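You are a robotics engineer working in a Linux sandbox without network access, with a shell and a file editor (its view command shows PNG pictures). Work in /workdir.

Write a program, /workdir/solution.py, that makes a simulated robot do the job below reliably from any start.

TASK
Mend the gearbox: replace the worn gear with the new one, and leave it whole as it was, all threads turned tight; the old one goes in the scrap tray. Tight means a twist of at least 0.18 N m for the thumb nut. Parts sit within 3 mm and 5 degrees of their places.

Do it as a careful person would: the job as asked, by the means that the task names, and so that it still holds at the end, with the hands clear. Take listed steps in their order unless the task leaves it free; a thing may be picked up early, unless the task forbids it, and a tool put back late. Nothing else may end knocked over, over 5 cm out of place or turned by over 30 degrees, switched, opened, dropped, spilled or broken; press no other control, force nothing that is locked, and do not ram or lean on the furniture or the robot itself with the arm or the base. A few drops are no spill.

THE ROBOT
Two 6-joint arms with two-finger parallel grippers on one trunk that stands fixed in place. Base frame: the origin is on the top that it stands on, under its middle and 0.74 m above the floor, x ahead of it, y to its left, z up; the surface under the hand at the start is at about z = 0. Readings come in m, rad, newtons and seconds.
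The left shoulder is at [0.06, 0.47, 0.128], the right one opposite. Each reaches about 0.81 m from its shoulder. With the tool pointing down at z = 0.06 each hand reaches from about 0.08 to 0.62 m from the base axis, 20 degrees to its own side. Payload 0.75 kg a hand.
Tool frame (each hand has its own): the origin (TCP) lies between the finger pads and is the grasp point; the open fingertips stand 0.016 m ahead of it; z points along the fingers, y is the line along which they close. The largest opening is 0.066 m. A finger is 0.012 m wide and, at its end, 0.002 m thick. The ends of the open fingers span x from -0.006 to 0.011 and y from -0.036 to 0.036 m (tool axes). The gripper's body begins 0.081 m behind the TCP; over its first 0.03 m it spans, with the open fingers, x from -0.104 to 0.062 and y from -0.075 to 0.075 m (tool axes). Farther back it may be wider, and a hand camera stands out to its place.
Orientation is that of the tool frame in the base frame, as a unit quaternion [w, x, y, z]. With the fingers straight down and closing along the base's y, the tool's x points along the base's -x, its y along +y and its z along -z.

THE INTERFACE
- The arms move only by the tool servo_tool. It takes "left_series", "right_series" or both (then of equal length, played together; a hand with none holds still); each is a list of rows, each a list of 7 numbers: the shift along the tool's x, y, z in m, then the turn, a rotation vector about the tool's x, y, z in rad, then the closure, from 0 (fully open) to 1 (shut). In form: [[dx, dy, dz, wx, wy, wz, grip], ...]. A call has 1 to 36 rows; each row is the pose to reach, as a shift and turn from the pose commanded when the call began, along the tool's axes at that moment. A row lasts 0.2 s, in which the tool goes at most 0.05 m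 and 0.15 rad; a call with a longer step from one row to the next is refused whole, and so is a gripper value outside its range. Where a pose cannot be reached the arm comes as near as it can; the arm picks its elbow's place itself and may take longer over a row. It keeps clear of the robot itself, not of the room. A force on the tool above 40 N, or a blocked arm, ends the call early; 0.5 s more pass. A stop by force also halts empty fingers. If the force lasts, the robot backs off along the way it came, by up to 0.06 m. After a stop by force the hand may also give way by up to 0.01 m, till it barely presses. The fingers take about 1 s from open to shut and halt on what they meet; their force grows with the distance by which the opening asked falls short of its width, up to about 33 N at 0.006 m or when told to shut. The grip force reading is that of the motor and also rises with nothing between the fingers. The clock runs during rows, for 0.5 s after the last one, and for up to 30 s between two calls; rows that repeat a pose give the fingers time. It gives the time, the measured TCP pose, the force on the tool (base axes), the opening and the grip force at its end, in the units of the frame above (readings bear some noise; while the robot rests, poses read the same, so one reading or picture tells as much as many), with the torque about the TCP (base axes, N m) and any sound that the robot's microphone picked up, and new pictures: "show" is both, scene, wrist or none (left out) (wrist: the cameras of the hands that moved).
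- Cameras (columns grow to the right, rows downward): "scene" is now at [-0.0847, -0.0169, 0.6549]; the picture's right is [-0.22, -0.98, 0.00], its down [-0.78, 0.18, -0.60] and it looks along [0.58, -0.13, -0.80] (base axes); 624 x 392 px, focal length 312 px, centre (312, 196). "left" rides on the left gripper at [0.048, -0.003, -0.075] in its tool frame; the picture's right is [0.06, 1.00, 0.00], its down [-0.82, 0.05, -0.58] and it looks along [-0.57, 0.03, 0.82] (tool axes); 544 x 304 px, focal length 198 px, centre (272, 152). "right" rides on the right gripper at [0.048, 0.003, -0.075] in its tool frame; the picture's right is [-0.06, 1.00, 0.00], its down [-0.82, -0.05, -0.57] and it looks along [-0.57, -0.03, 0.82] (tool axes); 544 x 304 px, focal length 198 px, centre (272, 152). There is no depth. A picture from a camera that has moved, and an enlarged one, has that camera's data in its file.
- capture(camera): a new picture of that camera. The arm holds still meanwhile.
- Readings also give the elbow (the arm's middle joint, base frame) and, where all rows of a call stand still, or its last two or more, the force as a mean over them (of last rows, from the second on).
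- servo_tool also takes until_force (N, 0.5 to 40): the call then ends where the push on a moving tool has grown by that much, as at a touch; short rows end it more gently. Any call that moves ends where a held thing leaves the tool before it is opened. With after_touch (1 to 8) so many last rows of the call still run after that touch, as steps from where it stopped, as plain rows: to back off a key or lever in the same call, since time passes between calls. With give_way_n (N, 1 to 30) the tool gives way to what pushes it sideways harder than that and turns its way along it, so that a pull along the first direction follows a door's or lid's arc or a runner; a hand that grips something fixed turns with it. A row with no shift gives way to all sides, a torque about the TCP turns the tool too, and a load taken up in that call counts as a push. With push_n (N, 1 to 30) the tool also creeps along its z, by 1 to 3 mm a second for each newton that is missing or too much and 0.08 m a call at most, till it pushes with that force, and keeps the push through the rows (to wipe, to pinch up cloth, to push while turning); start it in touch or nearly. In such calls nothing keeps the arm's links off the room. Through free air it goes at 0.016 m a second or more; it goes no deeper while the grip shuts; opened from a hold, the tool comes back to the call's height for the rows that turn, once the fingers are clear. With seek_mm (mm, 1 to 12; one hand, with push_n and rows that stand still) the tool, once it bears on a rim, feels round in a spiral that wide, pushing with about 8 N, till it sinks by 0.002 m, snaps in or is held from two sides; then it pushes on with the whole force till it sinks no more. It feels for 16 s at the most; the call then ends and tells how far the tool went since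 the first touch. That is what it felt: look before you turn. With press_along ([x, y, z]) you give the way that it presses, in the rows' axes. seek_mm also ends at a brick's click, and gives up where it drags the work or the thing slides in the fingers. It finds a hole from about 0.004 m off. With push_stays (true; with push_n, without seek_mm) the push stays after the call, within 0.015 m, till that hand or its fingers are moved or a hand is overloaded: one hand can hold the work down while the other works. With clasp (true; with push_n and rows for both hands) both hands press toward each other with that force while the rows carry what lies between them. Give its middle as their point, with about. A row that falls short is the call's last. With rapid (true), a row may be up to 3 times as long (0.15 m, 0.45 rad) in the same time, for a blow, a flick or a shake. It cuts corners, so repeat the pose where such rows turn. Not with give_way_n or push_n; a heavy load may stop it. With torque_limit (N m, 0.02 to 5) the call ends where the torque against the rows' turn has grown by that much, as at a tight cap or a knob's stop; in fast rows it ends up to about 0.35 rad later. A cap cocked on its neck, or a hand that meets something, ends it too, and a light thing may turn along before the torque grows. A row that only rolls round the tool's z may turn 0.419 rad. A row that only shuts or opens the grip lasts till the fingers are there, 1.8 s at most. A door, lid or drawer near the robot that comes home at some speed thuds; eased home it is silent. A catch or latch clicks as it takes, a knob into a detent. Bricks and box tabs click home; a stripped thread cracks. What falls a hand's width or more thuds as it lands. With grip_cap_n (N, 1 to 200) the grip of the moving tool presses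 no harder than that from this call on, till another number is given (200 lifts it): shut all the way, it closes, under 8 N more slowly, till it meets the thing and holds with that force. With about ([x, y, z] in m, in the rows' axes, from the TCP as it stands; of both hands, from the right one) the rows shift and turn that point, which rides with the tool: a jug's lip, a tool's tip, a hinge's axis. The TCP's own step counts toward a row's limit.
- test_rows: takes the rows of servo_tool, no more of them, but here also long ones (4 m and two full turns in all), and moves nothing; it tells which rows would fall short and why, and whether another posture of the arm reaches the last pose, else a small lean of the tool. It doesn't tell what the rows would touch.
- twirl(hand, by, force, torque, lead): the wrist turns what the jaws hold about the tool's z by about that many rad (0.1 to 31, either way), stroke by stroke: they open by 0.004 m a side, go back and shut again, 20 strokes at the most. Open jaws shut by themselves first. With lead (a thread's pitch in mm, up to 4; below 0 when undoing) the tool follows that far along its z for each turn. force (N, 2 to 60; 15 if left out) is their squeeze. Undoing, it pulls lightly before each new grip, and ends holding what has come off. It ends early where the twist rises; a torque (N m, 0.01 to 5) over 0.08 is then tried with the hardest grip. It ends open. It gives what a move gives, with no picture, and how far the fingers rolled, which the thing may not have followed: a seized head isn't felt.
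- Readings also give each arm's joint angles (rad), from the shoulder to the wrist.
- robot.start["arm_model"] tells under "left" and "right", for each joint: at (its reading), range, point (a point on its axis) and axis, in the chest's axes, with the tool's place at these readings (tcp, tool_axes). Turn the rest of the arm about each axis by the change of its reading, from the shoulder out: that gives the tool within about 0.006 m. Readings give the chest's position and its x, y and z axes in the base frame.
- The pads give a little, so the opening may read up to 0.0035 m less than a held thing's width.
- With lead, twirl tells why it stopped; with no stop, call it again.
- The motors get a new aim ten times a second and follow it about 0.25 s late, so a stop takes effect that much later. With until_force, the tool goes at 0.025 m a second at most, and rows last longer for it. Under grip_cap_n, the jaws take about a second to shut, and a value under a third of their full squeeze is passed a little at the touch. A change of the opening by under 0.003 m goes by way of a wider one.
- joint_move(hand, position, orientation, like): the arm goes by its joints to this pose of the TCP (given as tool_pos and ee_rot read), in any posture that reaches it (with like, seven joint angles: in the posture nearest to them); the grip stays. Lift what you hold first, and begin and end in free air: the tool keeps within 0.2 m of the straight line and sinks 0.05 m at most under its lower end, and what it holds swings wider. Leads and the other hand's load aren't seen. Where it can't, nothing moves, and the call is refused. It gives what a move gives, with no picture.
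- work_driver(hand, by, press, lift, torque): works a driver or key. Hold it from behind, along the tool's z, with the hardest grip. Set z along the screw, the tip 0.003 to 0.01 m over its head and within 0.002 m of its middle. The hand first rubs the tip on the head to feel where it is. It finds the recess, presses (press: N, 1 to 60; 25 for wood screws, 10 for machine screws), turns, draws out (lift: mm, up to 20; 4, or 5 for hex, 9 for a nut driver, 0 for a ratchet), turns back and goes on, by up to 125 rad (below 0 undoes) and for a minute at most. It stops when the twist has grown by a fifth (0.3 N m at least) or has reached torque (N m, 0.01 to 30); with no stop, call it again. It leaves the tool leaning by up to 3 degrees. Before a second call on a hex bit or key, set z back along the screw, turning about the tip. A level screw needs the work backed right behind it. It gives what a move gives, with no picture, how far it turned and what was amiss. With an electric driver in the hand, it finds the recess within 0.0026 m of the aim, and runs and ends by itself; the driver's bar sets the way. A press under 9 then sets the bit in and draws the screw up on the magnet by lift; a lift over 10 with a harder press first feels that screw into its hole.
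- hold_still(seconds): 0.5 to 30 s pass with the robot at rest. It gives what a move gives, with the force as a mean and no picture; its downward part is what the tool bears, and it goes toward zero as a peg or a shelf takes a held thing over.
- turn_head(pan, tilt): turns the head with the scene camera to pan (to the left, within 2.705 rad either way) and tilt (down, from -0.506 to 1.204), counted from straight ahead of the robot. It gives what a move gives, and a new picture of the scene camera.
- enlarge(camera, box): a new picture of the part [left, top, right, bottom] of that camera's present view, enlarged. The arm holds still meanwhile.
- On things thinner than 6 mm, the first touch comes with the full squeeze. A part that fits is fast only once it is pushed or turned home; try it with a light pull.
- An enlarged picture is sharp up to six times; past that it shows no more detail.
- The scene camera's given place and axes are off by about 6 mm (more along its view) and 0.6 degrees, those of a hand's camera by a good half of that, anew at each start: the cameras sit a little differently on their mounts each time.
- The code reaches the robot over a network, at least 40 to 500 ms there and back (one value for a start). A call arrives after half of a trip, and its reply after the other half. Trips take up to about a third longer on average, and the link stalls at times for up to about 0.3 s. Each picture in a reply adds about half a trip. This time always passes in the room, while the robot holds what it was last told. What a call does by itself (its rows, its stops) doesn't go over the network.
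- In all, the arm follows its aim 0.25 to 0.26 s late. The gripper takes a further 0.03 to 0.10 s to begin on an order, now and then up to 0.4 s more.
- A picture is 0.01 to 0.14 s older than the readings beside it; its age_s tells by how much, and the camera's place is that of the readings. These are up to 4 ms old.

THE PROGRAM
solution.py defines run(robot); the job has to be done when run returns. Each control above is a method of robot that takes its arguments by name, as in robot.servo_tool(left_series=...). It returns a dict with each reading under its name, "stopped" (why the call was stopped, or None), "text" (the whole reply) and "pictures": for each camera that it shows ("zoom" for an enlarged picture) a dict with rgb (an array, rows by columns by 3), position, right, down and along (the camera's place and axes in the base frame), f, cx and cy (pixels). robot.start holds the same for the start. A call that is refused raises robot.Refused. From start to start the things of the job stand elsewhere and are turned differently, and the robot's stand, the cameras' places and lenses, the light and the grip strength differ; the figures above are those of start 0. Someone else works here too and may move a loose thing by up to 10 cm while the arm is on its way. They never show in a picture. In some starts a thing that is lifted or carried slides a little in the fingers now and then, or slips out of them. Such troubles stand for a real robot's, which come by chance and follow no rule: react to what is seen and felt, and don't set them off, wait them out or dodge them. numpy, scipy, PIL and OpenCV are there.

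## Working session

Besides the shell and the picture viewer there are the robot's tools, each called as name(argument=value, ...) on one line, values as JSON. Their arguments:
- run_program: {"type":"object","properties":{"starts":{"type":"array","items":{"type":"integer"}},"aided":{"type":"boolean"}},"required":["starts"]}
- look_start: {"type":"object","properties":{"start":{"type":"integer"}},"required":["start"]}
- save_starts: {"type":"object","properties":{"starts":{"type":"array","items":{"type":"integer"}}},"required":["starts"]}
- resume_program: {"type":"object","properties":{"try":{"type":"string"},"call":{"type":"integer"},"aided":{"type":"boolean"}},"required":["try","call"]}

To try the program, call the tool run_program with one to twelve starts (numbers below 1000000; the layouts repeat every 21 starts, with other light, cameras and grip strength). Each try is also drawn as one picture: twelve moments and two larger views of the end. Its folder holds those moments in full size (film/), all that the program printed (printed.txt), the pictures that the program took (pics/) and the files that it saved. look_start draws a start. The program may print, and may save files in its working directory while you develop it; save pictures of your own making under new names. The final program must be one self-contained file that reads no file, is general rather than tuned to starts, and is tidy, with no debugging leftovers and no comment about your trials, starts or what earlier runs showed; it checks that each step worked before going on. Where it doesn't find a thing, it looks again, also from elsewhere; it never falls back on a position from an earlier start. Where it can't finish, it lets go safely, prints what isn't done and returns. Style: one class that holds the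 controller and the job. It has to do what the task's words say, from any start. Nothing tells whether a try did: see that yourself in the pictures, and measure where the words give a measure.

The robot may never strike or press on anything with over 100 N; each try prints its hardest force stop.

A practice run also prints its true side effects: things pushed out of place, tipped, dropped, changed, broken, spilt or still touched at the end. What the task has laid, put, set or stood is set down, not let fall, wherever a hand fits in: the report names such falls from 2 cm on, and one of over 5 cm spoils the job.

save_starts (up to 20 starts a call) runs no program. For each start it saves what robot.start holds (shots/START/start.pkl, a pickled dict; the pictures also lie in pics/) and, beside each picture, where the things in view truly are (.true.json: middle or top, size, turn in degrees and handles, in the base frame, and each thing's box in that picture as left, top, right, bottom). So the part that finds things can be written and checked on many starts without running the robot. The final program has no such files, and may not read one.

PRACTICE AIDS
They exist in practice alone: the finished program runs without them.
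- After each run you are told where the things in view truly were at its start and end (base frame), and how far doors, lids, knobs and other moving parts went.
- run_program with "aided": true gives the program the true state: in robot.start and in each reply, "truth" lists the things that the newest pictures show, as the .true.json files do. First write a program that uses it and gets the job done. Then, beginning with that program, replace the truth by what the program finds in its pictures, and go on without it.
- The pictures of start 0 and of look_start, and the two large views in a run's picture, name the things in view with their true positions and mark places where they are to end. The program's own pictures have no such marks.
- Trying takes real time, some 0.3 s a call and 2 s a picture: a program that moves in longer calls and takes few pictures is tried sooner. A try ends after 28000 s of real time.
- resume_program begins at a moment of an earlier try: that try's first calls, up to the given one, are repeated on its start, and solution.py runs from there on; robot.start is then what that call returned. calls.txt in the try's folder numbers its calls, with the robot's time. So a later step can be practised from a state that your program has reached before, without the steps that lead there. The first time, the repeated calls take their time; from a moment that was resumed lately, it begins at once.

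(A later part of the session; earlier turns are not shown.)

```bash
cd /workdir; cat src/d_survey.py
```

```text
    # ---------------------------------------------------------------- looking over the table

    def solids(self, name, pose=None):
        return [apply(self.place[name] if pose is None else pose, points) for points in SHAPES[name]["solids"]]

    def covered(self, view, bodies, margin=0.0):
        """The cells of the table that these bodies hide in a picture."""
        return 1 - sample(self.unhidden(view, bodies, margin), project(view, GRID))

    def map_table(self, view):
        """Lays a picture onto the table's plane and adds the tints against the table, the roughness and the bare cells."""
        tone = sample(cv2.GaussianBlur(np.log(view["rgb"] + 12), (0, 0), 0.8), project(view, GRID))
        rough = norm(np.dstack(np.gradient(tone, axis=(0, 1))), axis=2)
        tint = tone @ np.array([[1 / 3, 1, 0], [1 / 3, -1, -1], [1 / 3, 0, 1]], np.float32)
        smooth = cv2.erode(((rough < 0.04) & (tone.min(2) > 0)).astype(np.uint8), np.ones((3, 3)))
        count, labels, stats, _ = cv2.connectedComponentsWithStats(smooth)
        patches = [label for label in range(1, count) if stats[label, cv2.CC_STAT_AREA] > 1500]
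        if not patches:
            raise RuntimeError("the table is not in view")
        tints = np.array([np.median(tint[labels == label], axis=0) for label in patches])
        main = np.argmax(stats[patches, cv2.CC_STAT_AREA] * np.exp(3 * tints[:, 0]))
        alike = np.all(np.abs(tints - tints[main]) < (0.35, 0.06, 0.08), axis=1)
        bare = np.isin(labels, np.array(patches)[alike]).astype(np.float32)
        weight = cv2.GaussianBlur(bare, (0, 0), 25)[..., None]
        table = (cv2.GaussianBlur(tint * bare[..., None], (0, 0), 25) + 1e-3 * tints[main]) / (weight + 1e-3)
        outline = cv2.convexHull(np.argwhere(bare)[:, ::-1].astype(np.int32))
        top = cv2.erode(cv2.fillConvexPoly(np.zeros_like(bare), outline, 1), np.ones((5, 5)), borderValue=0)
        return dict(view, tint=tint - table, rough=rough, bare=bare, top=top)

    def candidates(self, view, name, near=None):
        """The places that look most like the thing, best first: on the table, or near a point also on other things."""
        shape, eye = SHAPES[name], view["pose"][:3, 3]
        others = self.place.keys() & {"trunk", "cup", "leaflet"} if near is not None else self.place
        bodies = [points for other in others for points in self.solids(other)]
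        bodies += [drum(0.12, 0, 0.13) + self.shoulder(hand) * (1, 1, 0) for hand in self.HANDS]
        unknown = (1 - view["bare"]) * (1 - self.covered(view, bodies + view["fingers"], 0.006))
        if near is not None:
            unknown *= 0.15 + 0.85 * np.exp(-(norm((GRID - near)[..., :2], axis=2) / 0.07) ** 2)
        elif shape["middle"] < 0.1:
            unknown *= view["top"]
        scatter = np.add((0.25, 0.08, 0.08), 0.35 * np.abs(shape["tint"]))
        like = np.exp(-(((view["tint"] - shape["tint"]) / scatter) ** 2).sum(2)) * unknown
        if norm(shape["tint"]) < 0.3:
            like *= np.minimum(view["rough"] / 0.15, 1)
        size = np.sqrt(np.prod(np.ptp(np.vstack(shape["solids"])[:, :2], axis=0))) / 0.002
        score = cv2.GaussianBlur(like.astype(np.float32), (0, 0), size / 3, borderType=cv2.BORDER_CONSTANT)
        least = max(0.04, 0.3 * score.max())
        for _ in range(4):
            row, column = np.unravel_index(score.argmax(), score.shape)
            if score[row, column] < least:
                return
            ray = GRID[row, column] + np.outer(np.arange(0.12, shape["middle"] - 1e-6, -0.001), (eye - GRID[row, column]) / eye[2])
            lands = self.distances(ray, self.place.keys() - {"tray", *others}) < shape["middle"]
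            yield ray[np.argmax(lands) if lands.any() else -1] - shape["middle"] * UP
            cv2.circle(score, (int(column), int(row)), int(size), 0, -1)

    @staticmethod
    def resting_poses(name, spot, lean):
        """Poses in which the thing may rest at a spot, leaning by this much."""
        shape = SHAPES[name]
        for way in np.arange(8 if 0 < lean < np.pi else 1) * np.pi / 4:
            for turn in np.linspace(0, shape["pitch"], int(shape["pitch"] / 0.6) + 1, endpoint=False):
                pose = frame(turn=(lean * np.cos(way), lean * np.sin(way), 0)) @ spin(turn)
                corners = apply(pose, np.vstack(shape["solids"]))
                yield shifted(pose, spot - (*apply(pose, shape["middle"] * UP)[:2], corners[:, 2].min()))

    def identify(self, camera, name, spot, table):
        """Fits the thing, turned any way, to a close picture of a spot. Gives its pose and how well it fits.

        A pose counts less if it is seen edge on, or hides what the map shows as bare table or in another colour."""
        shape = SHAPES[name]
        size = norm(np.vstack(shape["solids"])[:, :2], axis=1).max()
        view = self.look(camera, drum(1.3 * size + 0.025, 0, 2 * shape["middle"]) + spot)
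        eye = view["pose"][:3, 3]
        nearer = [points for other in self.place if other != name and size < 0.1 for points in self.solids(other)
                  if norm((points.mean(0) - eye)[:2]) < norm((spot - eye)[:2]) and points[:, 2].max() > spot[2] + 0.035]

        def rated(guess, spread):
            pose, share = self.match_shape(view, name, guess, spread, nearer)
            shown = sample(self.unhidden(view, []), project(view, apply(pose, shape["edges"][0][:, :3]))[None]).mean()
            covered = self.covered(table, self.solids(name, pose)) - self.covered(table, []) > 0.5
            if not covered.any():
                return pose, 0.0
            share = share * min(1, shown / 0.7) - 1.5 * table["bare"][covered].mean()
            if name in PARTS:
                share *= min(1, abs(pose[:3, 2] @ (eye - spot)) / norm(eye - spot) / 0.45)
                share -= 1.5 * max(0, norm((np.median(table["tint"][covered], axis=0) - shape["tint"])[1:]) - 0.2)
            return pose, share - 0.04 * np.sum(tilt(pose) > np.array([0.12, self.TOPPLED]))

        fits, rise = [], 0.005 + min(0.01, spot[2])
        level = np.array([0.012 + 0.3 * size, rise, 0.03, np.clip(shape["pitch"] / 2, 0.01, 0.3)])
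        for lean in shape.get("leans", [0])[:None if name in self.lost else 2]:
            slant = min(0.35, 0.5 * np.sin(lean))
            spread = (0.006 + 0.2 * size, rise, slant, max(slant, level[3])) if slant > 0.1 else level
            fits += [rated(pose, spread) for pose in self.resting_poses(name, spot, lean)]
            if max(fit[1] for fit in fits) > 0.65:
                break
        for narrow, turn in ((0.6, 0), (0.6, shape["pitch"] / 2), (0.2, 0)):
            pose, _ = max(fits, key=lambda fit: fit[1])
            fits.append(rated(pose @ spin(turn), level * (narrow, 1, 1 + 4 * (tilt(pose) > 0.12), narrow)))
        return max(fits, key=lambda fit: fit[1])

    def find(self, name, table, camera="scene", near=None):
        """Looks for a thing in a map of the table, and notes its place if it is there."""
        self.place.pop(name, None)
        best, spots = (None, 0.0), list(self.candidates(table, name, near))
        if name in self.lost and name in PARTS and norm((self.lost[name] - self.seat(name)[:3, 3])[:2]) < 0.04:
            spots.insert(0, self.seat(name, 0.003)[:3, 3])
        for spot in spots:
            best = max(best, self.identify(camera, name, spot, table), key=lambda fit: fit[1])
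            if best[1] > 0.55:
                break
        if best[1] > 0.4:
            self.place[name] = best[0]
        return name in self.place

    def see_table(self, pan=0.05):
        """Maps the table with the scene camera."""
        if pan == self.pan:
            return self.map_table(self.look("scene"))
        self.pan, view = pan, self.as_view(self.robot.turn_head(pan=pan, tilt=0.95)["pictures"]["scene"])
        self.lenses["scene"] = dict(view, pose=shifted(view["pose"], self.scene_shift))
        return self.map_table(self.lenses["scene"])

    def find_by_hand(self, hand, name, point):
        """Looks for a thing near a point with a hand's camera."""
        beyond = max(0, norm((point - self.shoulder(hand))[:2]) - 0.51)
        spot = (point - beyond * self.outward(hand, point)) * (1, 1, 0) + 0.1 * UP
        low = self.joints_for(hand, self.facing(hand, spot) @ FLIP)
        above = max((self.lifted(hand, low, height) for height in (0.15, 0.2, 0.25, 0.3)),
                    key=lambda q: min(self.clearance(hand, q), 0.015))
        self.make_way(hand)
        self.jaws(hand, self.OPENING)
        self.travel(hand, self.tool(hand, above))
        return self.find(name, self.map_table(self.look(hand)), hand, point)

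    def locate(self, name):
        """Searches the table for a thing: with the scene camera, turned this way and that, then with the left hand."""
        self.make_way()
        if any(self.find(name, self.see_table(pan)) for pan in (0.05, -0.35, 0.4)):
            return
        for bearing, reach in ((-0.75, 0.5), (-1.15, 0.5), (-0.85, 0.34), (-1.3, 0.34), (-0.95, 0.62)):
            point = self.shoulder("left") * (1, 1, 0) + reach * np.array([np.cos(bearing), np.sin(bearing), 0])
            if self.find_by_hand("left", name, point):
                return
        raise RuntimeError(f"the {name} was not found")

    def lose(self, name):
        """Notes that a thing is not where it was thought to be, and ends the present step."""
        self.lost[name], self.toothed = self.place[name][:3, 3], None
        self.fitted.pop(name, None)
        raise RuntimeError(f"the {name} is not where it was")

    def seek(self, name):
        """Finds a thing again if it is lost. A part may also have fallen onto its shaft."""
        if name not in self.lost:
            return
        hand = "left" if norm((self.lost[name] - self.shoulder("left"))[:2]) < 0.66 else "right"
        if not self.find_by_hand(hand, name, self.lost[name]):
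            self.locate(name)
        del self.lost[name]
        if name in PARTS and name != "cover":
            pose = inv(self.seat(name)) @ self.place[name]
            if norm(pose[:2, 3]) < 0.009 and tilt(pose) < 0.2:
                self.fitted[name] = max(0.0, pose[2, 3])
                self.set_housing(self.place["housing"])

    def find_housing(self):
        """Finds the housing roughly, then with the left hand's camera. Gives the shift between the two places."""
        name = "gearbox" if "cover" in self.fitted else "housing"
        known = {thing: self.place.pop(thing) for thing in self.place.keys() & {"housing", *self.fitted}}
        try:
            if name not in self.place:
                self.locate(name)
            pose = self.place.pop(name)
        finally:
            self.place.update(known)
        self.set_housing(frame((*pose[:2, 3], 0), yaw(pose) * UP))
        if self.arms["left"]["mount_fit"] < 0.65:
            self.travel("left", self.place["housing"] @ frame((0.1, 0, 0.16)) @ FLIP)
            self.calibrate("left")
        self.survey_housing((0.035, 0.01, 0.08, 0.08))
        self.lost.pop("housing", None)
        return (self.place["housing"] - pose)[:3, 3] * (1, 1, 0)

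    def look_again(self, *names):
        """Notes the new places of those of these things that the scene camera shows to have been moved."""
        self.make_way()
        table = self.see_table()
        for name in self.place.keys() & names - self.lost.keys():
            known = self.place[name]
            if not self.find(name, table) or norm((self.place[name] - known)[:2, 3]) < 0.02:
                self.place[name] = known

    def survey(self):
        """Finds the things on the table."""
        self.make_way()
        self.calibrate("left")
        self.place = {"trunk": frame()}
        table = self.see_table()
        for name in ("leaflet", "gearbox", "tray", "block", "cup", "new gear"):
            self.find(name, table)
        for name in ("leaflet", "cup"):
            if name not in self.place:
                self.find(name, self.see_table(-0.35))
        if "tray" not in self.place:
            self.locate("tray")
        shift = self.find_housing()
        self.scene_shift += shift
        self.lenses["scene"]["pose"] = shifted(self.lenses["scene"]["pose"], shift)
        for name in self.place.keys() - self.fitted.keys() - {"housing", "trunk"}:
            self.place[name] = shifted(self.place[name], shift)
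        if "new gear" not in self.place:
            self.locate("new gear")
```

```bash
cd /workdir; sed -n 1,330p src/e_job.py
```

```text
    # ---------------------------------------------------------------- looking with a hand

    def seat(self, name, height=0.0):
        return self.place["housing"] @ frame(PARTS[name]["seat"] + height * UP, self.turned[name] * UP)

    def set_housing(self, pose):
        self.place["housing"] = pose
        for name, height in self.fitted.items():
            self.place[name] = self.seat(name, height)

    def carried(self, hand):
        return self.tool(hand) @ self.held[hand][1]

    def load(self, hand):
        """The solids of what the hand holds, in the base frame."""
        if hand not in self.held:
            return []
        return [apply(self.carried(hand), points) for points in PARTS[self.held[hand][0]]["solids"]]

    def level(self, hand, pose, noise=0.012):
        """Learns the arm's error from a thing seen at pose that stands level on the table. Gives its new pose."""
        before, turn = self.tool(hand), np.cross(pose[:3, 2], UP)
        self.learn_error(hand, [2, 3, 4], np.r_[-pose[2, 3], turn[:2]], (0.002, noise, noise), pose[:3, 3])
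        self.trust_reading(hand)
        return self.tool(hand) @ inv(before) @ pose

    def match_housing(self, view, spread, hidden=()):
        edges, hulls = list(HOUSING["edges"]), list(self.hulls["housing"])
        for name, height in self.fitted.items():
            part, seat = PARTS[name], inv(self.place["housing"]) @ self.seat(name, height)
            edges += [placed(seat, rows) for rows in part["edges"] + part["teeth"] * (name == self.toothed)]
            hulls += [faces(points) for points in self.solids(name, seat)]
        return self.match(view, np.vstack(edges), hulls, self.place["housing"], spread, hidden)

    def see_housing(self, spread=(0.004, 0.003, 0.002, 0.04)):
        view = self.look("left", apply(self.place["housing"], prism(oblong(-0.075, 0.08, 0.042), 0.012, 0.06)))
        pose, share = self.best(lambda spread: self.match_housing(view, spread, self.load("left")),
                                [np.multiply(spread, (wide, 1 + wide / 4, 1, 1)) for wide in (1, 1.1, 2.5)], 0.62)
        if share < 0.42:
            self.lose("housing")
        self.set_housing(pose)
        return view

    def survey_housing(self, spread=(0.012, 0.008, 0.07, 0.08)):
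        """Looks at the whole housing from above and learns the arm's error there."""
        self.travel("left", self.place["housing"] @ frame((0.04, 0, 0.105)) @ FLIP)
        view = self.see_housing(spread)
        pose = self.place["housing"]
        seen = self.level("left", pose)
        self.set_housing(frame(apply(seen, 0.04 * UP) - 0.04 * UP, yaw(seen) * UP))
        view["pose"] = self.place["housing"] @ inv(pose) @ view["pose"]
        return view

    def see_fitted(self, name, view):
        """Measures the height and the turn of a part in the housing. Gives its pose relative to its seat."""
        guess = self.seat(name, self.fitted[name] + 0.002)
        spread = (0.002, 0.012, 0.02, 0.08 if name == "cover" else PARTS[name]["pitch"] / 2)
        pose, share = self.best(lambda spread: self.match_shape(view, name, guess, spread), [spread] * 2, 0.6)
        if share < 0.35:
            self.lose(name)
        pose = inv(self.seat(name)) @ pose
        self.fitted[name] = pose[2, 3] * (pose[2, 3] > 0.002)
        self.turned[name] += yaw(pose) * (name != "cover")
        self.toothed = name if "gear" in name else None
        self.set_housing(self.place["housing"])
        return pose

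    def see_part(self, hand, name, spread):
        """Measures a loose part. One that has been stood on its rim shows too little, and stays as it was noted."""
        if self.on_rim(name):
            return
        view = self.look(hand, self.surround(name, self.place[name], 0.006 + spread[0]))
        pose, share = self.best(lambda spread: self.match_shape(view, name, self.place[name], spread),
                                [np.multiply(spread, wide) for wide in (1, 1.1, 1.6)], 0.65)
        if share < 0.42 or np.vstack(self.solids(name, pose))[:, 2].min() < -0.016:
            self.lose(name)
        self.place[name] = pose

    def see_tray(self, hand):
        view = self.look(hand)
        pose, share = self.best(lambda spread: self.match_shape(view, "tray", self.place["tray"], spread, self.load(hand)),
                                [np.multiply((0.025, 0.012, 0.1, 0.1), wide) for wide in (0.6, 1, 1.4)], 0.6)
        if share < 0.35:
            self.lose("tray")
        self.place["tray"] = frame((*pose[:2, 3], 0), yaw(pose) * UP)

    def feel_grasp(self, hand):
        if not self.holds(hand):
            raise RuntimeError(f"the {self.held[hand][0]} has left the fingers")

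    def see_grasp(self, hand):
        """Measures how the held part sits in the fingers. Tells whether it could be seen."""
        self.feel_grasp(hand)
        name, guess = self.held[hand][0], self.carried(hand)
        if tilt(FLIP @ self.held[hand][1]) > 1.0:
            return False
        view = self.look(hand, self.surround(name, guess, 0.005))
        pose, share = self.best(lambda spread: self.match_shape(view, name, guess, spread),
                                [(0.003, 0.005, 0.04, 0.14), (0.005, 0.007, 0.12, 0.14), (0.01, 0.01, 0.35, 0.14)], 0.74)
        if share > 0.4:
            self.held[hand] = name, inv(self.tool(hand)) @ pose
        return share > 0.4

    # ---------------------------------------------------------------- picking and placing

    def grip_for(self, name, pose):
        """The tool's place in the part's frame and the width for gripping it: by its top, or its rim if it has toppled."""
        part = PARTS[name]
        if tilt(pose) > self.TOPPLED:
            return (-self.PADS[0, 3], 0, part["rim"][0]), part["rim"][1]
        return np.multiply(part["hold"], (-1, 0, 1)), part["width"]

    def grasp_pose(self, hand, name, pose, roll=0.0):
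        """The tool's pose for gripping a part, as near to its axis as the table and the reach allow; or None."""
        toward = self.place["housing"] if name in self.fitted else self.facing(hand, pose[:3, 3])
        turn = roll + (np.arctan2(pose[2, 1], pose[2, 0]) if tilt(pose) > self.TOPPLED else yaw(inv(pose) @ toward))
        if name in ("cover", "thumb nut"):
            turn -= wrap(turn, PARTS[name]["pitch"])
        pads = pose @ spin(turn) @ frame(self.grip_for(name, pose)[0]) @ FLIP @ self.PADS
        floor = np.vstack(self.solids(name, pose))[:, 2].min()
        for lean in sorted(np.arange(-2.7, 2.7, 0.05), key=abs):
            tool = pads @ frame(turn=(0, lean, 0)) @ inv(self.PADS)
            tool = shifted(tool, max(0, floor + 0.002 - apply(tool, [(-0.003, 0, 0.016), (0.008, 0, 0.016)])[:, 2].min()) * UP)
            if (tilt(tool @ FLIP) < 0.86 and apply(tool, prism(oblong(-0.104, 0.062, 0.06), -0.081, -0.11))[:, 2].min() > 0.014
                    and self.reaches(hand, shifted(tool, 0.03 * UP + 0.003 * self.outward(hand, tool[:3, 3])))):
                return tool
        return None

    def best_grasp(self, hand, name):
        """The tool's pose, relative to a part, that grips it with room round the hand and with little roll and lean."""
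        pose, options = self.place[name], []
        for roll in np.linspace(0, 2 * np.pi, 1 if name in self.fitted else 2 if name == "cover" else 12, endpoint=False):
            tool = self.grasp_pose(hand, name, pose, roll)
            if tool is not None:
                cost = 0.002 * abs(yaw(inv(self.facing(hand, tool[:3, 3])) @ tool)) + 0.02 * tilt(inv(pose) @ tool @ FLIP)
                cost += 0.05 * abs(tool[2, 1]) * (tilt(pose) > self.TOPPLED)
                room = min(0.015, self.clearance(hand, self.joints_for(hand, tool), [name]))
                options.append((room - cost, inv(pose) @ tool))
        if not options:
            raise RuntimeError(f"the {name} is out of reach")
        return max(options, key=lambda option: option[0])[1]

    def pick(self, hand, name):
        """Grips a part that lies somewhere or sits in the housing, and lifts it free."""
        self.make_way(hand)
        fitted, width = name in self.fitted, self.grip_for(name, self.place[name])[1]
        self.jaws(hand, width + 0.024)
        if fitted:
            self.see_fitted(name, self.survey_housing())
        else:
            back = frame((0.035 if name == "cover" else 0.01, 0, -0.05))
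            self.travel(hand, self.place[name] @ self.best_grasp(hand, name) @ back)
            self.calibrate(hand)
            self.see_part(hand, name, (0.018, 0.012, 0.1, 0.14))
            width = self.grip_for(name, self.place[name])[1]
            self.jaws(hand, width + 0.024)
        grasp = self.best_grasp(hand, name)
        self.travel(hand, self.place[name] @ grasp @ frame((0, 0, -0.02)))
        for spread in ((0.004, 0.003, 0.03, 0.06), (0.002, 0.002, 0.02, 0.04)):
            if fitted:
                self.see_housing()
            else:
                self.see_part(hand, name, spread)
            self.settle(hand, self.place[name] @ grasp)
        if not self.grip(hand, width, 28):
            self.lose(name)
        self.fitted.pop(name, None)
        grasp, corners = inv(self.tool(hand)) @ self.place[name], np.vstack(self.solids(name))
        self.held[hand] = name, shifted(grasp, (0, -apply(grasp, PARTS[name]["middle"] * UP)[1], 0))
        del self.place[name]
        on_housing = self.distances(corners, ["housing"]).min() < 0.012 or fitted
        self.rise(hand, max(0.02, 0.084 - corners[:, 2].min()) if on_housing else 0.03, 0.008)
        self.feel_grasp(hand)

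    def release(self, hand, lift=0.03):
        self.place[self.held[hand][0]] = self.carried(hand)
        del self.held[hand]
        self.jaws(hand, self.arms[hand]["width"] + 0.016)
        self.rise(hand, lift, 0.012)

    def set_down(self, hand, goal):
        """Lowers the tool to goal and on until the held part rests on something, and lets it go."""
        for depth in np.arange(0.006, 0.035, 0.005):
            self.slide(hand, shifted(goal, -depth * UP), 0.006, touch=True)
            self.feel_grasp(hand)
            if self.tool(hand)[2, 3] - (goal[2, 3] - depth) > 0.005:
                return self.release(hand, 0.035)
        raise RuntimeError("no support was felt")

    def rest(self, name, lean=0.0, floor=0.0):
        """Notes that a part that was let go has come to rest at this tilt."""
        pose, middle = self.place[name], PARTS[name]["middle"] * UP
        way = np.cross(UP, pose[:3, 2])
        level = moved(pose, np.r_[0, 0, 0, way / (norm(way) + 1e-9) * (lean - tilt(pose))])
        lowest = np.vstack(self.solids(name, level))[:, 2].min()
        self.place[name] = shifted(level, (*(apply(pose, middle) - apply(level, middle))[:2], floor - lowest))

    def on_rim(self, name):
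        return abs(tilt(self.place[name]) - np.pi / 2) < 0.3

    def standing(self, hand, spot):
        """The tool's pose that sets the held part on the table, as nearly upright as the hand can lean."""
        name, grasp = self.held[hand]
        lean = np.clip(np.arctan2(grasp[0, 2], -grasp[2, 2]), -0.85, 0.62)
        tool = self.facing(hand, spot) @ FLIP @ frame(turn=(0, lean, 0))
        corners = np.vstack(self.solids(name, tool @ grasp))
        return shifted(tool, spot - (*corners.mean(0)[:2], corners[:, 2].min()))

    def free_spots(self, hand, name):
        """The spots in a hand's reach at which the table is bare for a part, nearest to the housing first."""
        room = cv2.distanceTransform(self.see_table()["bare"].astype(np.uint8), cv2.DIST_L2, 5) * 0.002
        spots = GRID[::7, ::7][room[::7, ::7] > 0.036]
        reach = norm((spots - self.shoulder(hand))[:, :2], axis=1)
        spots = spots[(reach > 0.24) & (reach < 0.56)]
        for spot in sorted(spots, key=lambda spot: norm(spot - self.place["housing"][:3, 3])):
            corners = np.vstack(self.solids(name, self.facing(hand, spot)))
            cells = np.clip((GRID[0, 0] - corners)[:, :2] / 0.002, 0, np.array(room.shape) - 1).astype(int)
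            if room[cells[:, 0], cells[:, 1]].min() > 0.012:
                yield spot

    def right_hand_room(self, spot):
        """How well the right hand gets at a gear that stands at a spot."""
        goal = self.grasp_pose("right", "worn gear", frame(spot))
        if goal is None:
            return -1.0
        room = min(self.clearance("right", self.joints_for("right", goal @ frame(back)), ["worn gear"], False)
                   for back in ((0, 0, 0), (0.01, 0, -0.05)))
        return min(room, 0.035) - 0.02 * tilt(goal @ FLIP)

    def park(self, hand):
        """Stands the held part on the table; the worn gear, where the right hand takes it best."""
        name, options = self.held[hand][0], []
        relay = (hand, name) == ("left", "worn gear")
        for spot in self.free_spots(hand, name):
            goal = self.standing(hand, spot)
            if self.reaches(hand, shifted(goal, 0.05 * UP)):
                room = min(self.clearance(hand, self.joints_for(hand, goal)), 0.019)
                if room > 0:
                    options.append((min(room + 0.015, self.right_hand_room(spot)) if relay else room, spot))
                if room > 0.018 and not relay:
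                    break
        if not options:
            raise RuntimeError(f"there is no room on the table for the {name}")
        _, spot = max(options, key=lambda option: option[0])
        for height in (0.09, 0.015) if "housing" in self.lost else (0.015,):
            self.travel(hand, shifted(self.standing(hand, spot), height * UP))
        self.see_grasp(hand)
        self.set_down(hand, self.standing(hand, spot))
        if tilt(self.place[name]) > 0.2 and not self.on_rim(name):
            self.lost[name] = spot
        self.rest(name, np.pi / 2 * self.on_rim(name))

    def tray_pose(self, hand, grasp=FLIP @ frame(np.multiply(GEAR["hold"], (1, 0, -1)))):
        """The tool's pose that lays a gear into the tray with most room round the arm, and that room."""
        tray, options = self.place["tray"][:3, 3], [(-1.0, None)]
        corners = apply(grasp, np.vstack(GEAR["solids"]))
        for lean in np.arange(0, 1.0, 0.08):
            for back in (0, 0.012):
                pose = self.leaned(hand, self.facing(hand, tray) @ FLIP, lean)
                middle = tray - back * self.outward(hand, tray) - apply(pose @ grasp, 0.005 * UP)
                pose = shifted(pose, (*middle[:2], 0.004 - apply(pose, corners)[:, 2].min()))
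                if self.reaches(hand, shifted(pose, 0.04 * UP)) and tilt(pose @ grasp) < 0.75:
                    room = min(self.clearance(hand, self.joints_for(hand, shifted(pose, height * UP)), ["tray"], False)
                               for height in (0, 0.04))
                    options.append((min(room, 0.03) - 0.01 * tilt(pose @ grasp) - 0.2 * back, pose))
        return max(options, key=lambda option: option[0])

    def lay_in_tray(self, hand, name):
        for seen in (False, True):
            room, goal = self.tray_pose(hand, self.held[hand][1])
            if room < -0.012:
                raise RuntimeError("the tray is out of reach")
            self.travel(hand, shifted(goal, 0.04 * UP))
            self.see_grasp(hand)
            if not seen:
                self.see_tray(hand)
        self.set_down(hand, goal)
        self.rest(name, floor=0.003)

    def in_tray(self, name):
        middle = apply(inv(self.place["tray"]) @ self.place[name], 0.005 * UP)
        return np.all(np.abs(middle) < (0.045, 0.035, 0.028))

    # ---------------------------------------------------------------- moving the housing

    def in_reach(self, housing):
        return self.reaches("left", shifted(housing @ frame(0.132 * UP) @ FLIP, 0.003 * self.outward("left", housing[:3, 3])))

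    def working_place(self):
        """The nearest free place of the housing at which the left hand can work on it from straight above."""
        housing, options = self.place["housing"], []
        outline = loop(oblong(-0.155, 0.072, 0.036), 0.01, 0.008)[:, :3]
        others = [name for name in self.place if name not in ("housing", *self.fitted)]
        for way in np.arange(0, 2 * np.pi, 0.15):
            for length in np.arange(0.012, 0.08, 0.004):
                pose = shifted(housing, length * np.array([np.cos(way), np.sin(way), 0]))
                if (pose - housing)[:3, 3] @ self.outward("left", pose[:3, 3]) < 0 and self.in_reach(
                        shifted(pose, 0.006 * self.outward("left", pose[:3, 3]))):
                    options.append((min(self.distances(apply(pose, outline), others).min(), 0.018) - 0.2 * length, pose))
                    break
        if not options:
            raise RuntimeError("the gearbox is out of reach")
        return max(options, key=lambda option: option[0])[1]

    def move_housing(self, goal):
        """Grips the closed gearbox by the near end of its cover and slides it over the table."""
        grip = frame((0.045, 0, 0.056)) @ FLIP
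        self.jaws("left", self.OPENING)
        self.survey_housing()
        self.travel("left", shifted(self.place["housing"] @ grip, 0.03 * UP))
        for _ in range(2):
            self.see_housing()
            self.settle("left", self.place["housing"] @ grip)
        if not self.grip("left", PARTS["cover"]["width"], 20):
            raise RuntimeError("the fingers missed the gearbox")
        start = self.place["housing"]
        grip = inv(start) @ self.tool("left")
        for _ in range(2):
            miss = offset(goal @ grip, self.tool("left")) * (1, 1, 0, 0, 0, 1)
            self.slide("left", moved(self.tool("left"), miss), 0.006, touch=True)
        self.set_housing(self.tool("left") @ inv(grip))
        self.pulled += (self.place["housing"] - start)[:3, 3] * (1, 1, 0)
        self.jaws("left", self.OPENING)
        self.rise("left", 0.035, 0.012)
        self.survey_housing()

    # ---------------------------------------------------------------- the thread

    def roll(self, to, step=0.41, sink=0.0, **options):
```

```bash
cd /workdir; sed -n 331,640p src/e_job.py
```

```text
        """Rolls the left wrist to a joint reading; a higher one undoes the thread."""
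        arm = self.arms["left"]
        turn = (to - self.q["left"][5]) * np.sign(arm["axes"][5] @ arm["tool"][:3, 2])
        shares = np.linspace(0, 1, int(abs(turn) / step) + 2)[1:]
        rows = [[0, 0, sink * share, 0, 0, turn * share, arm["closure"]] for share in shares.tolist()]
        self.note(self.robot.servo_tool(left_series=rows, **options))

    def grip_nut(self, roll, force):
        """Rolls the open hand back, centres it on the stud and grips the nut."""
        self.jaws("left", 0.042)
        self.roll(roll)
        self.set_housing(self.place["housing"])
        turn = yaw(inv(self.place["thumb nut"]) @ self.tool("left"))
        self.settle("left", self.place["thumb nut"] @ frame(PARTS["thumb nut"]["hold"], turn * UP) @ FLIP)
        if not self.grip("left", PARTS["thumb nut"]["width"], force):
            raise RuntimeError("the fingers missed the thumb nut")

    def recentre(self):
        """Looks again at the gearbox and at the nut's height, from above the nut."""
        self.jaws("left", 0.048)
        self.roll(0)
        self.see_fitted("thumb nut", self.see_housing((0.005, 0.003, 0.002, 0.15)))

    def straddle_nut(self):
        self.jaws("left", 0.048)
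        self.see_fitted("thumb nut", self.survey_housing())
        self.travel("left", self.place["housing"] @ frame((0, 0, 0.1)) @ FLIP)
        self.see_housing()
        hold = frame(PARTS["thumb nut"]["hold"], -self.turned["thumb nut"] * UP)
        self.settle("left", self.place["thumb nut"] @ hold @ FLIP)
        self.see_housing()

    def unscrew(self):
        """Turns the nut until it has left its thread and lies loose on the stud, unless it has fallen off."""
        self.seek("thumb nut")
        if "thumb nut" not in self.fitted:
            return
        self.bring_into_reach()
        self.straddle_nut()
        for stroke in range(8):
            self.grip_nut(-2.9 if stroke else 0, 15 if stroke else 25)
            self.roll(2.9, 0.41 if stroke else 0.2)
            self.fitted["thumb nut"] = min(0.006, self.fitted["thumb nut"] + 0.00085)
            if stroke in (0, 3, 7):
                self.recentre()
        self.rise("left", 0.02)
        if self.fitted["thumb nut"] < 0.0045:
            raise RuntimeError("the thumb nut has not come loose")

    def twist(self):
        return self.reading["left_torque"][2] - np.median(self.idle_twist or [0.05])

    def tighten(self):
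        """Turns the nut on in small steps. Tells whether it became tight."""
        self.grip_nut(1.5, 200)
        twists = [0.0]
        while len(twists) < 30 and (len(twists) < 8 or np.mean(twists[-3:]) > 0.06):
            self.roll(self.q["left"][5] - 0.05)
            twists.append(self.twist())
            if min(twists[-2:]) > self.TWIST - 0.02 and np.mean(twists[-2:]) > self.TWIST:
                return True
        return False

    def screw_on(self):
        """Runs the nut down the stud and turns it tight."""
        if "thumb nut" not in self.fitted:
            self.put_in("thumb nut")
        self.straddle_nut()
        for stroke in range(14):
            self.grip_nut(2.9, 10)
            if self.fitted["thumb nut"] > 0.005:
                self.trim("left", self.tool("left")[:3, 3], -0.004 * UP, lifter=1, touch=True)
            self.roll(-2.9, 0.3, 0.001, torque_limit=0.1)
            resisted = self.reading["stopped"] or self.twist() > 0.08
            if not resisted:
                self.idle_twist.append(self.reading["left_torque"][2])
                self.fitted["thumb nut"] = max(0.0, self.fitted["thumb nut"] - 0.0009)
            if resisted or stroke % 3 == 2:
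                self.recentre()
            if resisted and self.fitted["thumb nut"] < 0.003 and self.tighten():
                self.recentre()
                self.rise("left", 0.03)
                return
        raise RuntimeError("the thumb nut does not become tight")

    # ---------------------------------------------------------------- putting parts in

    def height(self):
        """How far the held part is above its seat."""
        return apply(inv(self.seat(self.held["left"][0])), self.carried("left")[:3, 3])[2]

    def over_seat(self, height):
        """The tool's pose that has the held part at this height above its seat."""
        name, grasp = self.held["left"]
        pose = self.seat(name, height)
        turn = yaw(inv(self.place["housing"]) @ pose @ inv(grasp))
        if name != "double gear" or abs(turn) > 0.6:
            pose = pose @ spin(wrap(turn, PARTS[name]["pitch"]) - turn)
        return pose @ inv(grasp)

    def bore(self):
        """The mouth of the held part's bore, in the tool frame."""
        name, grasp = self.held["left"]
        return apply(grasp, (0, 0, 0.043 if name == "cover" else 0))

    def check_grasp(self):
        """Makes sure that the left hand holds its part straight and by its top."""
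        name = self.held["left"][0]
        if (not self.see_grasp("left") or tilt(FLIP @ self.held["left"][1]) > 0.3
                or self.arms["left"]["width"] != PARTS[name]["width"]):
            raise RuntimeError(f"the {name} has to be gripped anew")

    def align(self, height, aside=(0, 0, 0)):
        """Centres the held part over its shaft, or over a point a little aside of it."""
        for _ in range(3):
            self.settle("left", shifted(self.over_seat(height), aside), self.bore(), 0.0028)
            self.check_grasp()
            if self.held["left"][0] != "cover":
                self.see_housing()
            miss = apply(self.over_seat(height), self.bore()) + aside - apply(self.tool("left"), self.bore())
            if norm(miss[:2]) < 0.001:
                return

    def lower(self, height):
        """Lowers the held part along its shaft towards a height, and gives the height that it reaches.

        A short way is left to the shoulder, whose turn moves the tool almost straight down."""
        way = (height - self.height()) * UP
        if norm(way) < 0.02:
            self.trim("left", apply(self.tool("left"), self.bore()), way, lifter=1, touch=True)
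        else:
            self.slide("left", shifted(self.tool("left"), way), 0.006, touch=True)
        self.feel_grasp("left")
        return self.height()

    def enter(self, name):
        """Gets the held part's bore onto its shaft. Where it lands on the tip, it is lifted and tried a little aside.

        A small part is aimed slightly short of the shaft, as the soft arm slides it outward when it touches."""
        entry, (short, step) = PARTS[name]["entry"], (0, 0.0026) if name == "cover" else (0.0013, 0.0013)
        axes = self.facing("left", self.seat(name)[:3, 3])[:3, :2]
        for way in ((0, 0), (0, 0), (1, 0), (0, -1), (0, 1), (-1, 0), (2, 0), (0, -2), (0, 2)):
            self.align(entry + 0.006, axes @ (np.multiply(way, step) + (short, 0)))
            if any(self.lower(entry - 0.008) < entry - 0.0035 for _ in range(2)):
                return
            self.rise("left", entry + 0.008 - self.height(), 0.008)
        raise RuntimeError(f"the {name} does not go onto its shaft")

    def mesh(self, name):
        """Presses the held gear down. Where its teeth land on those of its neighbours, it is lifted and turned."""
        self.toothed = None
        for turn in np.diff((0, 1, -1, 0.5, -0.5, 2, -2, 1.5, -1.5, 0.25, -0.75)) * PARTS[name]["pitch"]:
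            if self.lower(-0.005) < 0.006:
                return
            self.rise("left", 0.007, 0.004)
            self.trim("left", apply(self.tool("left"), self.bore()), np.zeros(3), turn)
        raise RuntimeError(f"the {name} does not mesh")

    def step_aside(self):
        """Goes to where the camera sees the housing past a held cover."""
        self.travel("left", self.place["housing"] @ frame((0.03, -0.09, 0.137)) @ FLIP)

    def rehearse_cover(self):
        """Measures the housing with the empty hand, coming the way that the cover will, so with the same play in the joints."""
        self.survey_housing()
        self.step_aside()
        self.travel("left", self.place["housing"] @ frame((0, 0, 0.13)) @ FLIP)
        self.settle("left", self.place["housing"] @ frame((0, 0, 0.097)) @ FLIP, leeway=0.004)
        self.see_housing((0.008, 0.005, 0.002, 0.06))

    def fit(self, name):
        """Slides the held part onto its shaft, down to its seat; the nut, as far as its thread."""
        self.check_grasp()
        if name == "cover":
            known = self.place["housing"]
            self.step_aside()
            self.see_housing((0.012, 0.006, 0.04, 0.06))
            if norm((self.place["housing"] - known)[:2, 3]) > 0.016:
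                self.lose("housing")
            self.set_housing(known)
        self.travel("left", self.over_seat(0.085 - PARTS[name]["seat"][2]))
        self.check_grasp()
        if name == "cover":
            self.align(0.04)
        else:
            self.see_housing((0.008, 0.005, 0.002, 0.06))
        self.enter(name)
        if "gear" in name:
            self.mesh(name)
        else:
            self.lower(0.002 if name == "thumb nut" else -0.005)
        height = self.height()
        self.release("left")
        self.fitted[name] = 0.006 if name == "thumb nut" else height * (height > 0.006)
        self.set_housing(self.place["housing"])

    def sits(self, name):
        """Looks whether a part is down in its seat; the nut, on the start of its thread."""
        if name not in self.fitted:
            return False
        pose = self.see_fitted(name, self.survey_housing())
        return pose[2, 3] < (0.0085 if name == "thumb nut" else 0.003) and (name != "cover" or abs(yaw(pose)) < 0.06)

    # ---------------------------------------------------------------- the job

    def bring_into_reach(self):
        if not self.in_reach(self.place["housing"]):
            self.move_housing(self.working_place())
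        if not self.in_reach(self.place["housing"]):
            raise RuntimeError("the gearbox is out of reach")

    def take_out(self, name):
        self.seek(name)
        self.pick("left", name)
        self.park("left")
        self.turned["new gear"] = self.turned["worn gear"]

    def put_in(self, name):
        self.seek(name)
        if self.sits(name):
            return
        if name == "cover" and self.place[name][2, 3] < 0.006:
            self.rehearse_cover()
        self.pick("left", name)
        self.fit(name)
        if not self.sits(name):
            raise RuntimeError(f"the {name} does not sit in its place")

    def put_back(self):
        if norm(self.pulled) > 0.02:
            self.move_housing(shifted(self.place["housing"], -self.pulled))

    def scrap(self, name):
        """Lays a gear into the tray, with the hand that has more room there."""
        self.seek(name)
        self.seek("tray")
        if not self.in_tray(name):
            self.look_again("cup", "tray", name)
            hand = max(self.HANDS, key=lambda hand: self.tray_pose(hand)[0] + 0.004 * (hand == "left"))
            if hand == "right" and self.right_hand_room(self.place[name][:3, 3] * (1, 1, 0)) < 0.003:
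                self.take_out(name)
            self.pick(hand, name)
            self.lay_in_tray(hand, name)
            self.see_part(hand, name, (0.018, 0.008, 0.1, 0.14))
            if not self.in_tray(name):
                self.lose(name)
        self.make_way()

    def recover(self):
        """Lifts the hands clear and sets down what they still hold."""
        for hand in self.HANDS:
            if hand in self.held and not self.holds(hand):
                self.lost[self.held[hand][0]] = self.carried(hand)[:3, 3]
                del self.held[hand]
            if hand not in self.held and self.arms[hand]["closure"] == 1:
                self.jaws(hand, max(self.gap(hand), 0.02) + 0.016)
            lowest = np.vstack([apply(self.tool(hand), 0.016 * UP), *self.load(hand)])[:, 2].min()
            if lowest < 0.08:
                raised = self.lifted(hand, self.q[hand], self.tool(hand)[2, 3] + 0.084 - lowest)
                self.slide(hand, self.tool(hand, raised), 0.01)
            if hand in self.held:
                self.feel_grasp(hand)
                self.park(hand)

    def attempt(self, step, *arguments):
        """Runs a step, and after any trouble starts it afresh with empty hands."""
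        for tries in range(self.TRIES):
            try:
                if tries:
                    self.recover()
                if "housing" in self.lost:
                    self.find_housing()
                return step(*arguments)
            except self.troubles as trouble:
                if tries == self.TRIES - 1:
                    raise
                print(f"Trying again, as {trouble}.")

    def give_up(self):
        """Sets down what the hands hold and takes them away."""
        for step in (self.recover, self.recover, self.make_way):
            try:
                step()
            except self.troubles as trouble:
                print(f"Could not clear the hands, as {trouble}.")

    def run(self):
        steps = [("finding the things", self.survey), ("undoing the thumb nut", self.unscrew)]
        steps += [(f"taking out the {name}", self.take_out, name)
                  for name in ("thumb nut", "cover", "double gear", "worn gear")]
        steps += [(f"putting in the {name}", self.put_in, name)
                  for name in ("new gear", "double gear", "cover", "thumb nut")]
        steps += [("tightening the thumb nut", self.screw_on), ("putting the gearbox back", self.put_back),
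                  ("scrapping the worn gear", self.scrap, "worn gear")]
        for done, (_, *step) in enumerate(steps):
            try:
                self.attempt(*step)
            except self.troubles as trouble:
                self.give_up()
                print(f"Stopped, as {trouble}. Not done: {', '.join(step[0] for step in steps[done:])}.")
                return
        print("The gearbox is mended and tight, and the worn gear lies in the scrap tray.")
```

```bash
cd /workdir; cat src/z_dev.py; cat tools/col.txt; cat tools/full.txt; cat mk.sh
```

```text
# ======================================================================== development only
import pickle, time, os
np.set_printoptions(precision=2, suppress=True, linewidth=200)


TN = {'thumb nut': 'thumb nut', 'cover': 'gear cover', 'double gear': 'blue double gear', 'worn gear': 'worn gear', 'new gear': 'gear', 'tray': 'scrap tray', 'housing': 'drive housing'}
LOG = open('log.txt', 'w', buffering=1)
def log(*a): print(*a, file=LOG)


class Spy:
    def __init__(s, robot):
        s.r, s.start, s.n, s.truth, s.Refused = robot, robot.start, 0, {}, robot.Refused
        s.see(robot.start)

    def see(s, r):
        for t in r.get('truth') or []:
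            if 'centre' in t: s.truth[t['name']] = t

    def __getattr__(s, k):
        def f(**a):
            if s.__dict__.get('open_last') and k == 'servo_tool':
                for rows in (a.get('left_series'), a.get('right_series')):
                    for row in (rows or [])[-s.open_last:]: row[6] = 0.0
                s.open_last = 0
            r = getattr(s.r, k)(**a); s.n += 1; s.see(r)
            if r.get('stopped'): log(f'   #{s.n} STOP', r['stopped'][:150])
            snd = [l for l in r.get('text', '').split('\n') if 'sound' in l or 'heard' in l]
            if snd: log(f'   #{s.n}', snd)
            return r
        return f


class Dev(GearboxMender):
    def __init__(s, robot, state=None):
        s.fits = []; s.tag = ''
        if state: s.robot = Spy(robot); s.restore(state)
        else: super().__init__(Spy(robot))

    def say(s, *a): log(f'#{s.robot.n} t{s.reading["time_s"]:.0f}', *a)

    def match(s, view, edges, hulls, guess, spread, hidden=()):
        pose, share = super().match(view, edges, hulls, guess, spread, hidden)
        if s.__dict__.get('quiet'): return pose, share
        c = edges[:, :3].mean(0); d = inv(guess) @ pose
        s.say('   fit', s.tag, (apply(d, c) - c) * 1e3, np.degrees(offset(d, np.eye(4))[3:]), round(float(share), 2))
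        s.fits.append(dict(n=s.robot.n, tag=s.tag, view={k: (v.astype(np.uint8) if k == 'rgb' else v) for k, v in view.items() if k != 'tone'}, edges=edges, hulls=hulls, guess=guess, spread=spread, hidden=hidden, pose=pose, share=share, fitted=dict(s.fitted)))
        s.tag = ''
        return pose, share

    def match_shape(s, view, name, *a, **k):
        s.tag = name + (' held' if any(h[0] == name for h in s.held.values()) else ''); return super().match_shape(view, name, *a, **k)

    def match_housing(s, *a, **k):
        s.tag = 'housing'; return super().match_housing(*a, **k)

    def settle(s, hand, goal, point=(0, 0, 0), *a, **k):
        n = s.robot.n; super().settle(hand, goal, point, *a, **k); p = s.tool(hand)
        s.say('   settle', s.robot.n - n, (apply(p, point) - apply(goal, point)) * 1e3, np.degrees(offset(p, goal)[3:]))

    def roll(s, to, *a, **k):
        super().roll(to, *a, **k); r = s.reading
        if s.arms['left']['closure'] > .9: s.say('   roll', round(to, 2), round(s.q['left'][5], 3), 'gap', s.gap('left'), 'F', r['left_ft_force'], 'T', r['left_torque'], 'at', apply(inv(s.place['housing']), s.tool('left')[:3, 3]) * 1e3)

    def see_grasp(s, hand):
        r = super().see_grasp(hand); g = s.held[hand][1]
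        s.say('   grasp', s.held[hand][0], g[:3, 3] * 1e3, 'axis', np.degrees(g[:2, 2]), 'gap', s.gap(hand), r); return r

    def best_grasp(s, hand, name):
        g = super().best_grasp(hand, name); t = s.place[name] @ g
        s.say('   best_grasp', hand, name, 'part tilt', round(np.degrees(tilt(s.place[name]))), 'rel', round(np.degrees(tilt(g @ FLIP))), 'tool tilt', round(np.degrees(tilt(t @ FLIP))), 'roll', round(np.degrees(yaw(inv(s.facing(hand, t[:3, 3])) @ t)))); return g

    def seek(s, name):
        lost = name in s.lost
        super().seek(name)
        if lost: s.say('SOUGHT', name, s.place[name][:3, 3] * 1e3, 'tilt', round(np.degrees(tilt(s.place[name]))), 'fitted', s.fitted.get(name)); s.tell(TN.get(name))

    def travel(s, hand, goal):
        todo = s.__dict__.get('inject', {})
        key = (s.__dict__.get('step'), s.held[hand][0] if hand in s.held else None)
        if key in todo:
            n, share, turn = todo[key]
            if n: todo[key] = (n - 1, share, turn)
            else:
                del todo[key]
                room, corners = s.route(hand, s.q[hand], s.joints_for(hand, goal))
                path = [q for a, b in zip(corners, corners[1:]) for q in s.swing(hand, a, b)]
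                P = np.array([s.tool(hand, q)[:3, 3] for q in [s.q[hand]] + path]); L = np.cumsum(norm(np.diff(P, axis=0), axis=1))
                k = int(np.searchsorted(L, share * L[-1] if share > 0 else -share)) + 1
                if norm(turn):
                    s.play(hand, path[:k]); s.slide(hand, shifted(s.tool(hand) @ frame(turn=turn), 0.02 * UP))
                else:
                    s.robot.open_last = 3; s.play(hand, path[:min(k + 1, 28)])
                s.say('INJECT drop', key, s.carried(hand)[:3, 3] * 1e3)
                s.jaws(hand, 0.066); s.note(s.robot.hold_still(seconds=1))
                raise RuntimeError('injected drop')
        super().travel(hand, goal)

    def report(s, name):
        d = inv(s.seat(name)) @ s.tool('left') @ s.held['left'][1]; r = s.reading
        s.say('   at', name, d[:3, 3] * 1e3, np.degrees(offset(d, np.eye(4))[3:]), 'F', r['left_ft_force'], 'T', r['left_torque'])

    def tell(s, *names):
        for n in names:
            t = s.robot.truth.get(n)
            if t: log('      truth', n, t['centre'], t['yaw'], t['tilt'])

    def dump(s, name='fits'):
        pickle.dump(s.fits, open('fits.pkl', 'wb'))

    def keep(s, name):
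        pickle.dump({k: v for k, v in s.__dict__.items() if k not in ('robot', 'fits', 'troubles')}, open(f'state_{name}.pkl', 'wb'))

    def restore(s, f):
        s.__dict__.update(pickle.load(open(f, 'rb'))); s.note(s.robot.start)

    def route(s, hand, a, b):
        r = super().route(hand, a, b); s.say('   route', hand, round(r[0] * 1e3), 'top', round(max(s.tool(hand, q)[2, 3] for q in r[1]) * 1e3), 'to', s.tool(hand, b)[:3, 3] * 1e3); return r

    def identify(s, camera, name, spot, table):
        s.quiet = True; r = super().identify(camera, name, spot, table); s.quiet = False
        s.say('   identify', camera, name, spot * 1e3, r[0][:3, 3] * 1e3, round(np.degrees(yaw(r[0]))), 'tilt', round(np.degrees(tilt(r[0]))), round(float(r[1]), 2)); return r

    def tray_pose(s, hand, *a):
        r = super().tray_pose(hand, *a); s.say('   tray_pose', hand, round(r[0] * 1e3), r[1] is not None and round(np.degrees(tilt(r[1] @ FLIP)))); return r

    def play(s, hand, path, touch=False, **o):
        path = list(path); q0 = s.q[hand].copy(); l0 = s.arms[hand]['lag'].copy(); p0 = s.tool(hand)[:3, 3]
        r = super().play(hand, path, touch, **o)
        if s.__dict__.get('joints'):
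            s.say('      want', ((path[-1] - q0) * 1e3).round(1), 'got', ((s.q[hand] - q0) * 1e3).round(1), 'lag', (s.arms[hand]['lag'] * 1e3).round(1), 'miss', (apply(inv(s.facing(hand, p0)), s.tool(hand)[:3, 3]) - apply(inv(s.facing(hand, p0)), s.tool(hand, path[-1])[:3, 3])) * 1e3)
        return r

    def lower(s, h):
        n = s.held['left'][0]; d = inv(s.seat(n)) @ s.tool('left') @ s.held['left'][1]; s.say('   before', n, apply(d, (0, 0, .043 if n == 'cover' else 0)) * 1e3)
        r = super().lower(h); s.report(s.held['left'][0]); return r

    def see_fitted(s, name, view):
        d = super().see_fitted(name, view); s.say('   seen', name, d[:3, 3] * 1e3, np.degrees(offset(d, np.eye(4))[3:])); return d

    def holds(s, hand):
        return s.arms[hand]['closure'] == 1 and super().holds(hand)

    def mosaic(s, camera, k, cols, rows):
        size = np.array(s.lenses[camera]['tone'].shape[::-1]); out = []
        for i in cols:
            for j in rows:
                box = (np.array([[i, j], [i + 1, j + 1]]) * size / k).round().astype(int)
                p = s.robot.enlarge(camera=camera, box=box.ravel().tolist())['pictures']['zoom']
                out.append((cv2.imencode('.jpg', p['rgb'], [cv2.IMWRITE_JPEG_QUALITY, 96])[1], p['f'], p['cx'], p['cy']))
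        return out

    def find(s, name, table, camera='scene', near=None):
        if s.__dict__.get('record') and name in s.lost:
            st = {k: v for k, v in s.__dict__.items() if k not in ('robot', 'fits', 'troubles', 'reading', 'lenses')}
            tiles = s.mosaic(camera, 3, range(3), range(3)) if camera != 'scene' else s.mosaic(camera, 6, range(1, 4), range(1, 5))
            view = {k: table[k] for k in ('f', 'centre', 'pose', 'fingers')}; view['rgb'] = table['rgb'].astype(np.uint8)
            pickle.dump(dict(name=name, camera=camera, near=near, view=view, tiles=tiles, state=st, truth=dict(s.robot.truth), reading={k: v for k, v in s.reading.items() if k != 'pictures'}), open(f'case_{s.robot.n:04d}.pkl', 'wb'))
            if camera != 'scene':
                q = s.q[camera].copy(); s.make_way(); t = s.see_table(); s.record = False
                st = dict(st); view = {k: t[k] for k in ('f', 'centre', 'pose', 'fingers')}; view['rgb'] = t['rgb'].astype(np.uint8)
                pickle.dump(dict(name=name, camera='scene', near=None, view=view, tiles=s.mosaic('scene', 6, range(1, 4), range(1, 5)), state=st, truth=dict(s.robot.truth)), open(f'case_{s.robot.n:04d}.pkl', 'wb'))
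                s.tell(TN[name]); r = s.find_by_hand(camera, name, s.true_spot(name)); s.record = True
                if not r: raise RuntimeError('oracle failed')
                return r
        return super().find(name, table, camera, near)

    def true_spot(s, name):
        T = s.robot.truth; c = np.array(T[TN[name]]['centre']); h = T['drive housing']
        d = apply(s.place['housing'], (-0.0415, 0, 0)) - (*h['centre'][:2], 0)
        return c + d * (1, 1, 0) - UP * min(c[2], PARTS[name]['middle'])

    def candidates(s, view, name, near=None):
        if s.__dict__.get('oracle') and name in s.lost: return [s.true_spot(name)]
        return super().candidates(view, name, near)

    def redo(s, name, dist):
        s.seek(name); s.pick('left', name)
        if dist and s.see_grasp('left') and tilt(FLIP @ s.held['left'][1]) < .3 and s.arms['left']['width'] == PARTS[name]['width']:
            s.travel('left', s.over_seat(0.085 - PARTS[name]['seat'][2])); s.inject = {('redo', name): (0, -dist.pop(), (0, 0, 0))}
        s.park('left')
        if dist or name in s.lost or tilt(s.place[name]) > .3: raise RuntimeError('again')

    def recover(s):
        s.say('RECOVER'); s.step = 'recover'
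        try: super().recover()
        except Exception as e:
            s.say('TROUBLE in recover', repr(e)); raise

    def attempt(s, step, *a):
        def logged(*a):
            s.say('STEP', step.__name__, *a); s.step = step.__name__
            try: return step(*a)
            except Exception as e:
                s.say('TROUBLE', repr(e)); raise
            finally:
                s.tell('drive housing', 'thumb nut', 'gear cover', 'blue double gear', 'worn gear', 'gear', 'paper cup')
        r = super().attempt(logged, *a); s.keep(step.__name__ + ''.join(map(str, a[:1])).replace(' ', '')); return r


def run(robot):
    s = Dev(robot); s.TRIES = 6; s.oracle = s.record = True; s.inject = {}
    rng = np.random.default_rng(int(robot.start['pictures']['scene']['rgb'].sum()))
    try:
        s.attempt(s.survey); s.attempt(s.unscrew)
        for name in ('thumb nut', 'cover', 'double gear', 'worn gear', 'new gear'):
            try: s.attempt(s.redo, name, list(rng.uniform(0.004, 0.09, 2)))
            except RuntimeError as e:
                print(name, 'failed', e); s.recover(); s.lost.pop(name, None); s.fitted.pop(name, None)
    finally: s.dump()


def run(robot):
    s = Dev(robot)
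    try: s.run()
    finally: s.dump()
cat /workdir/src/[a-y]_*.py /workdir/src/z_dev.py - > /workdir/solution.py
```

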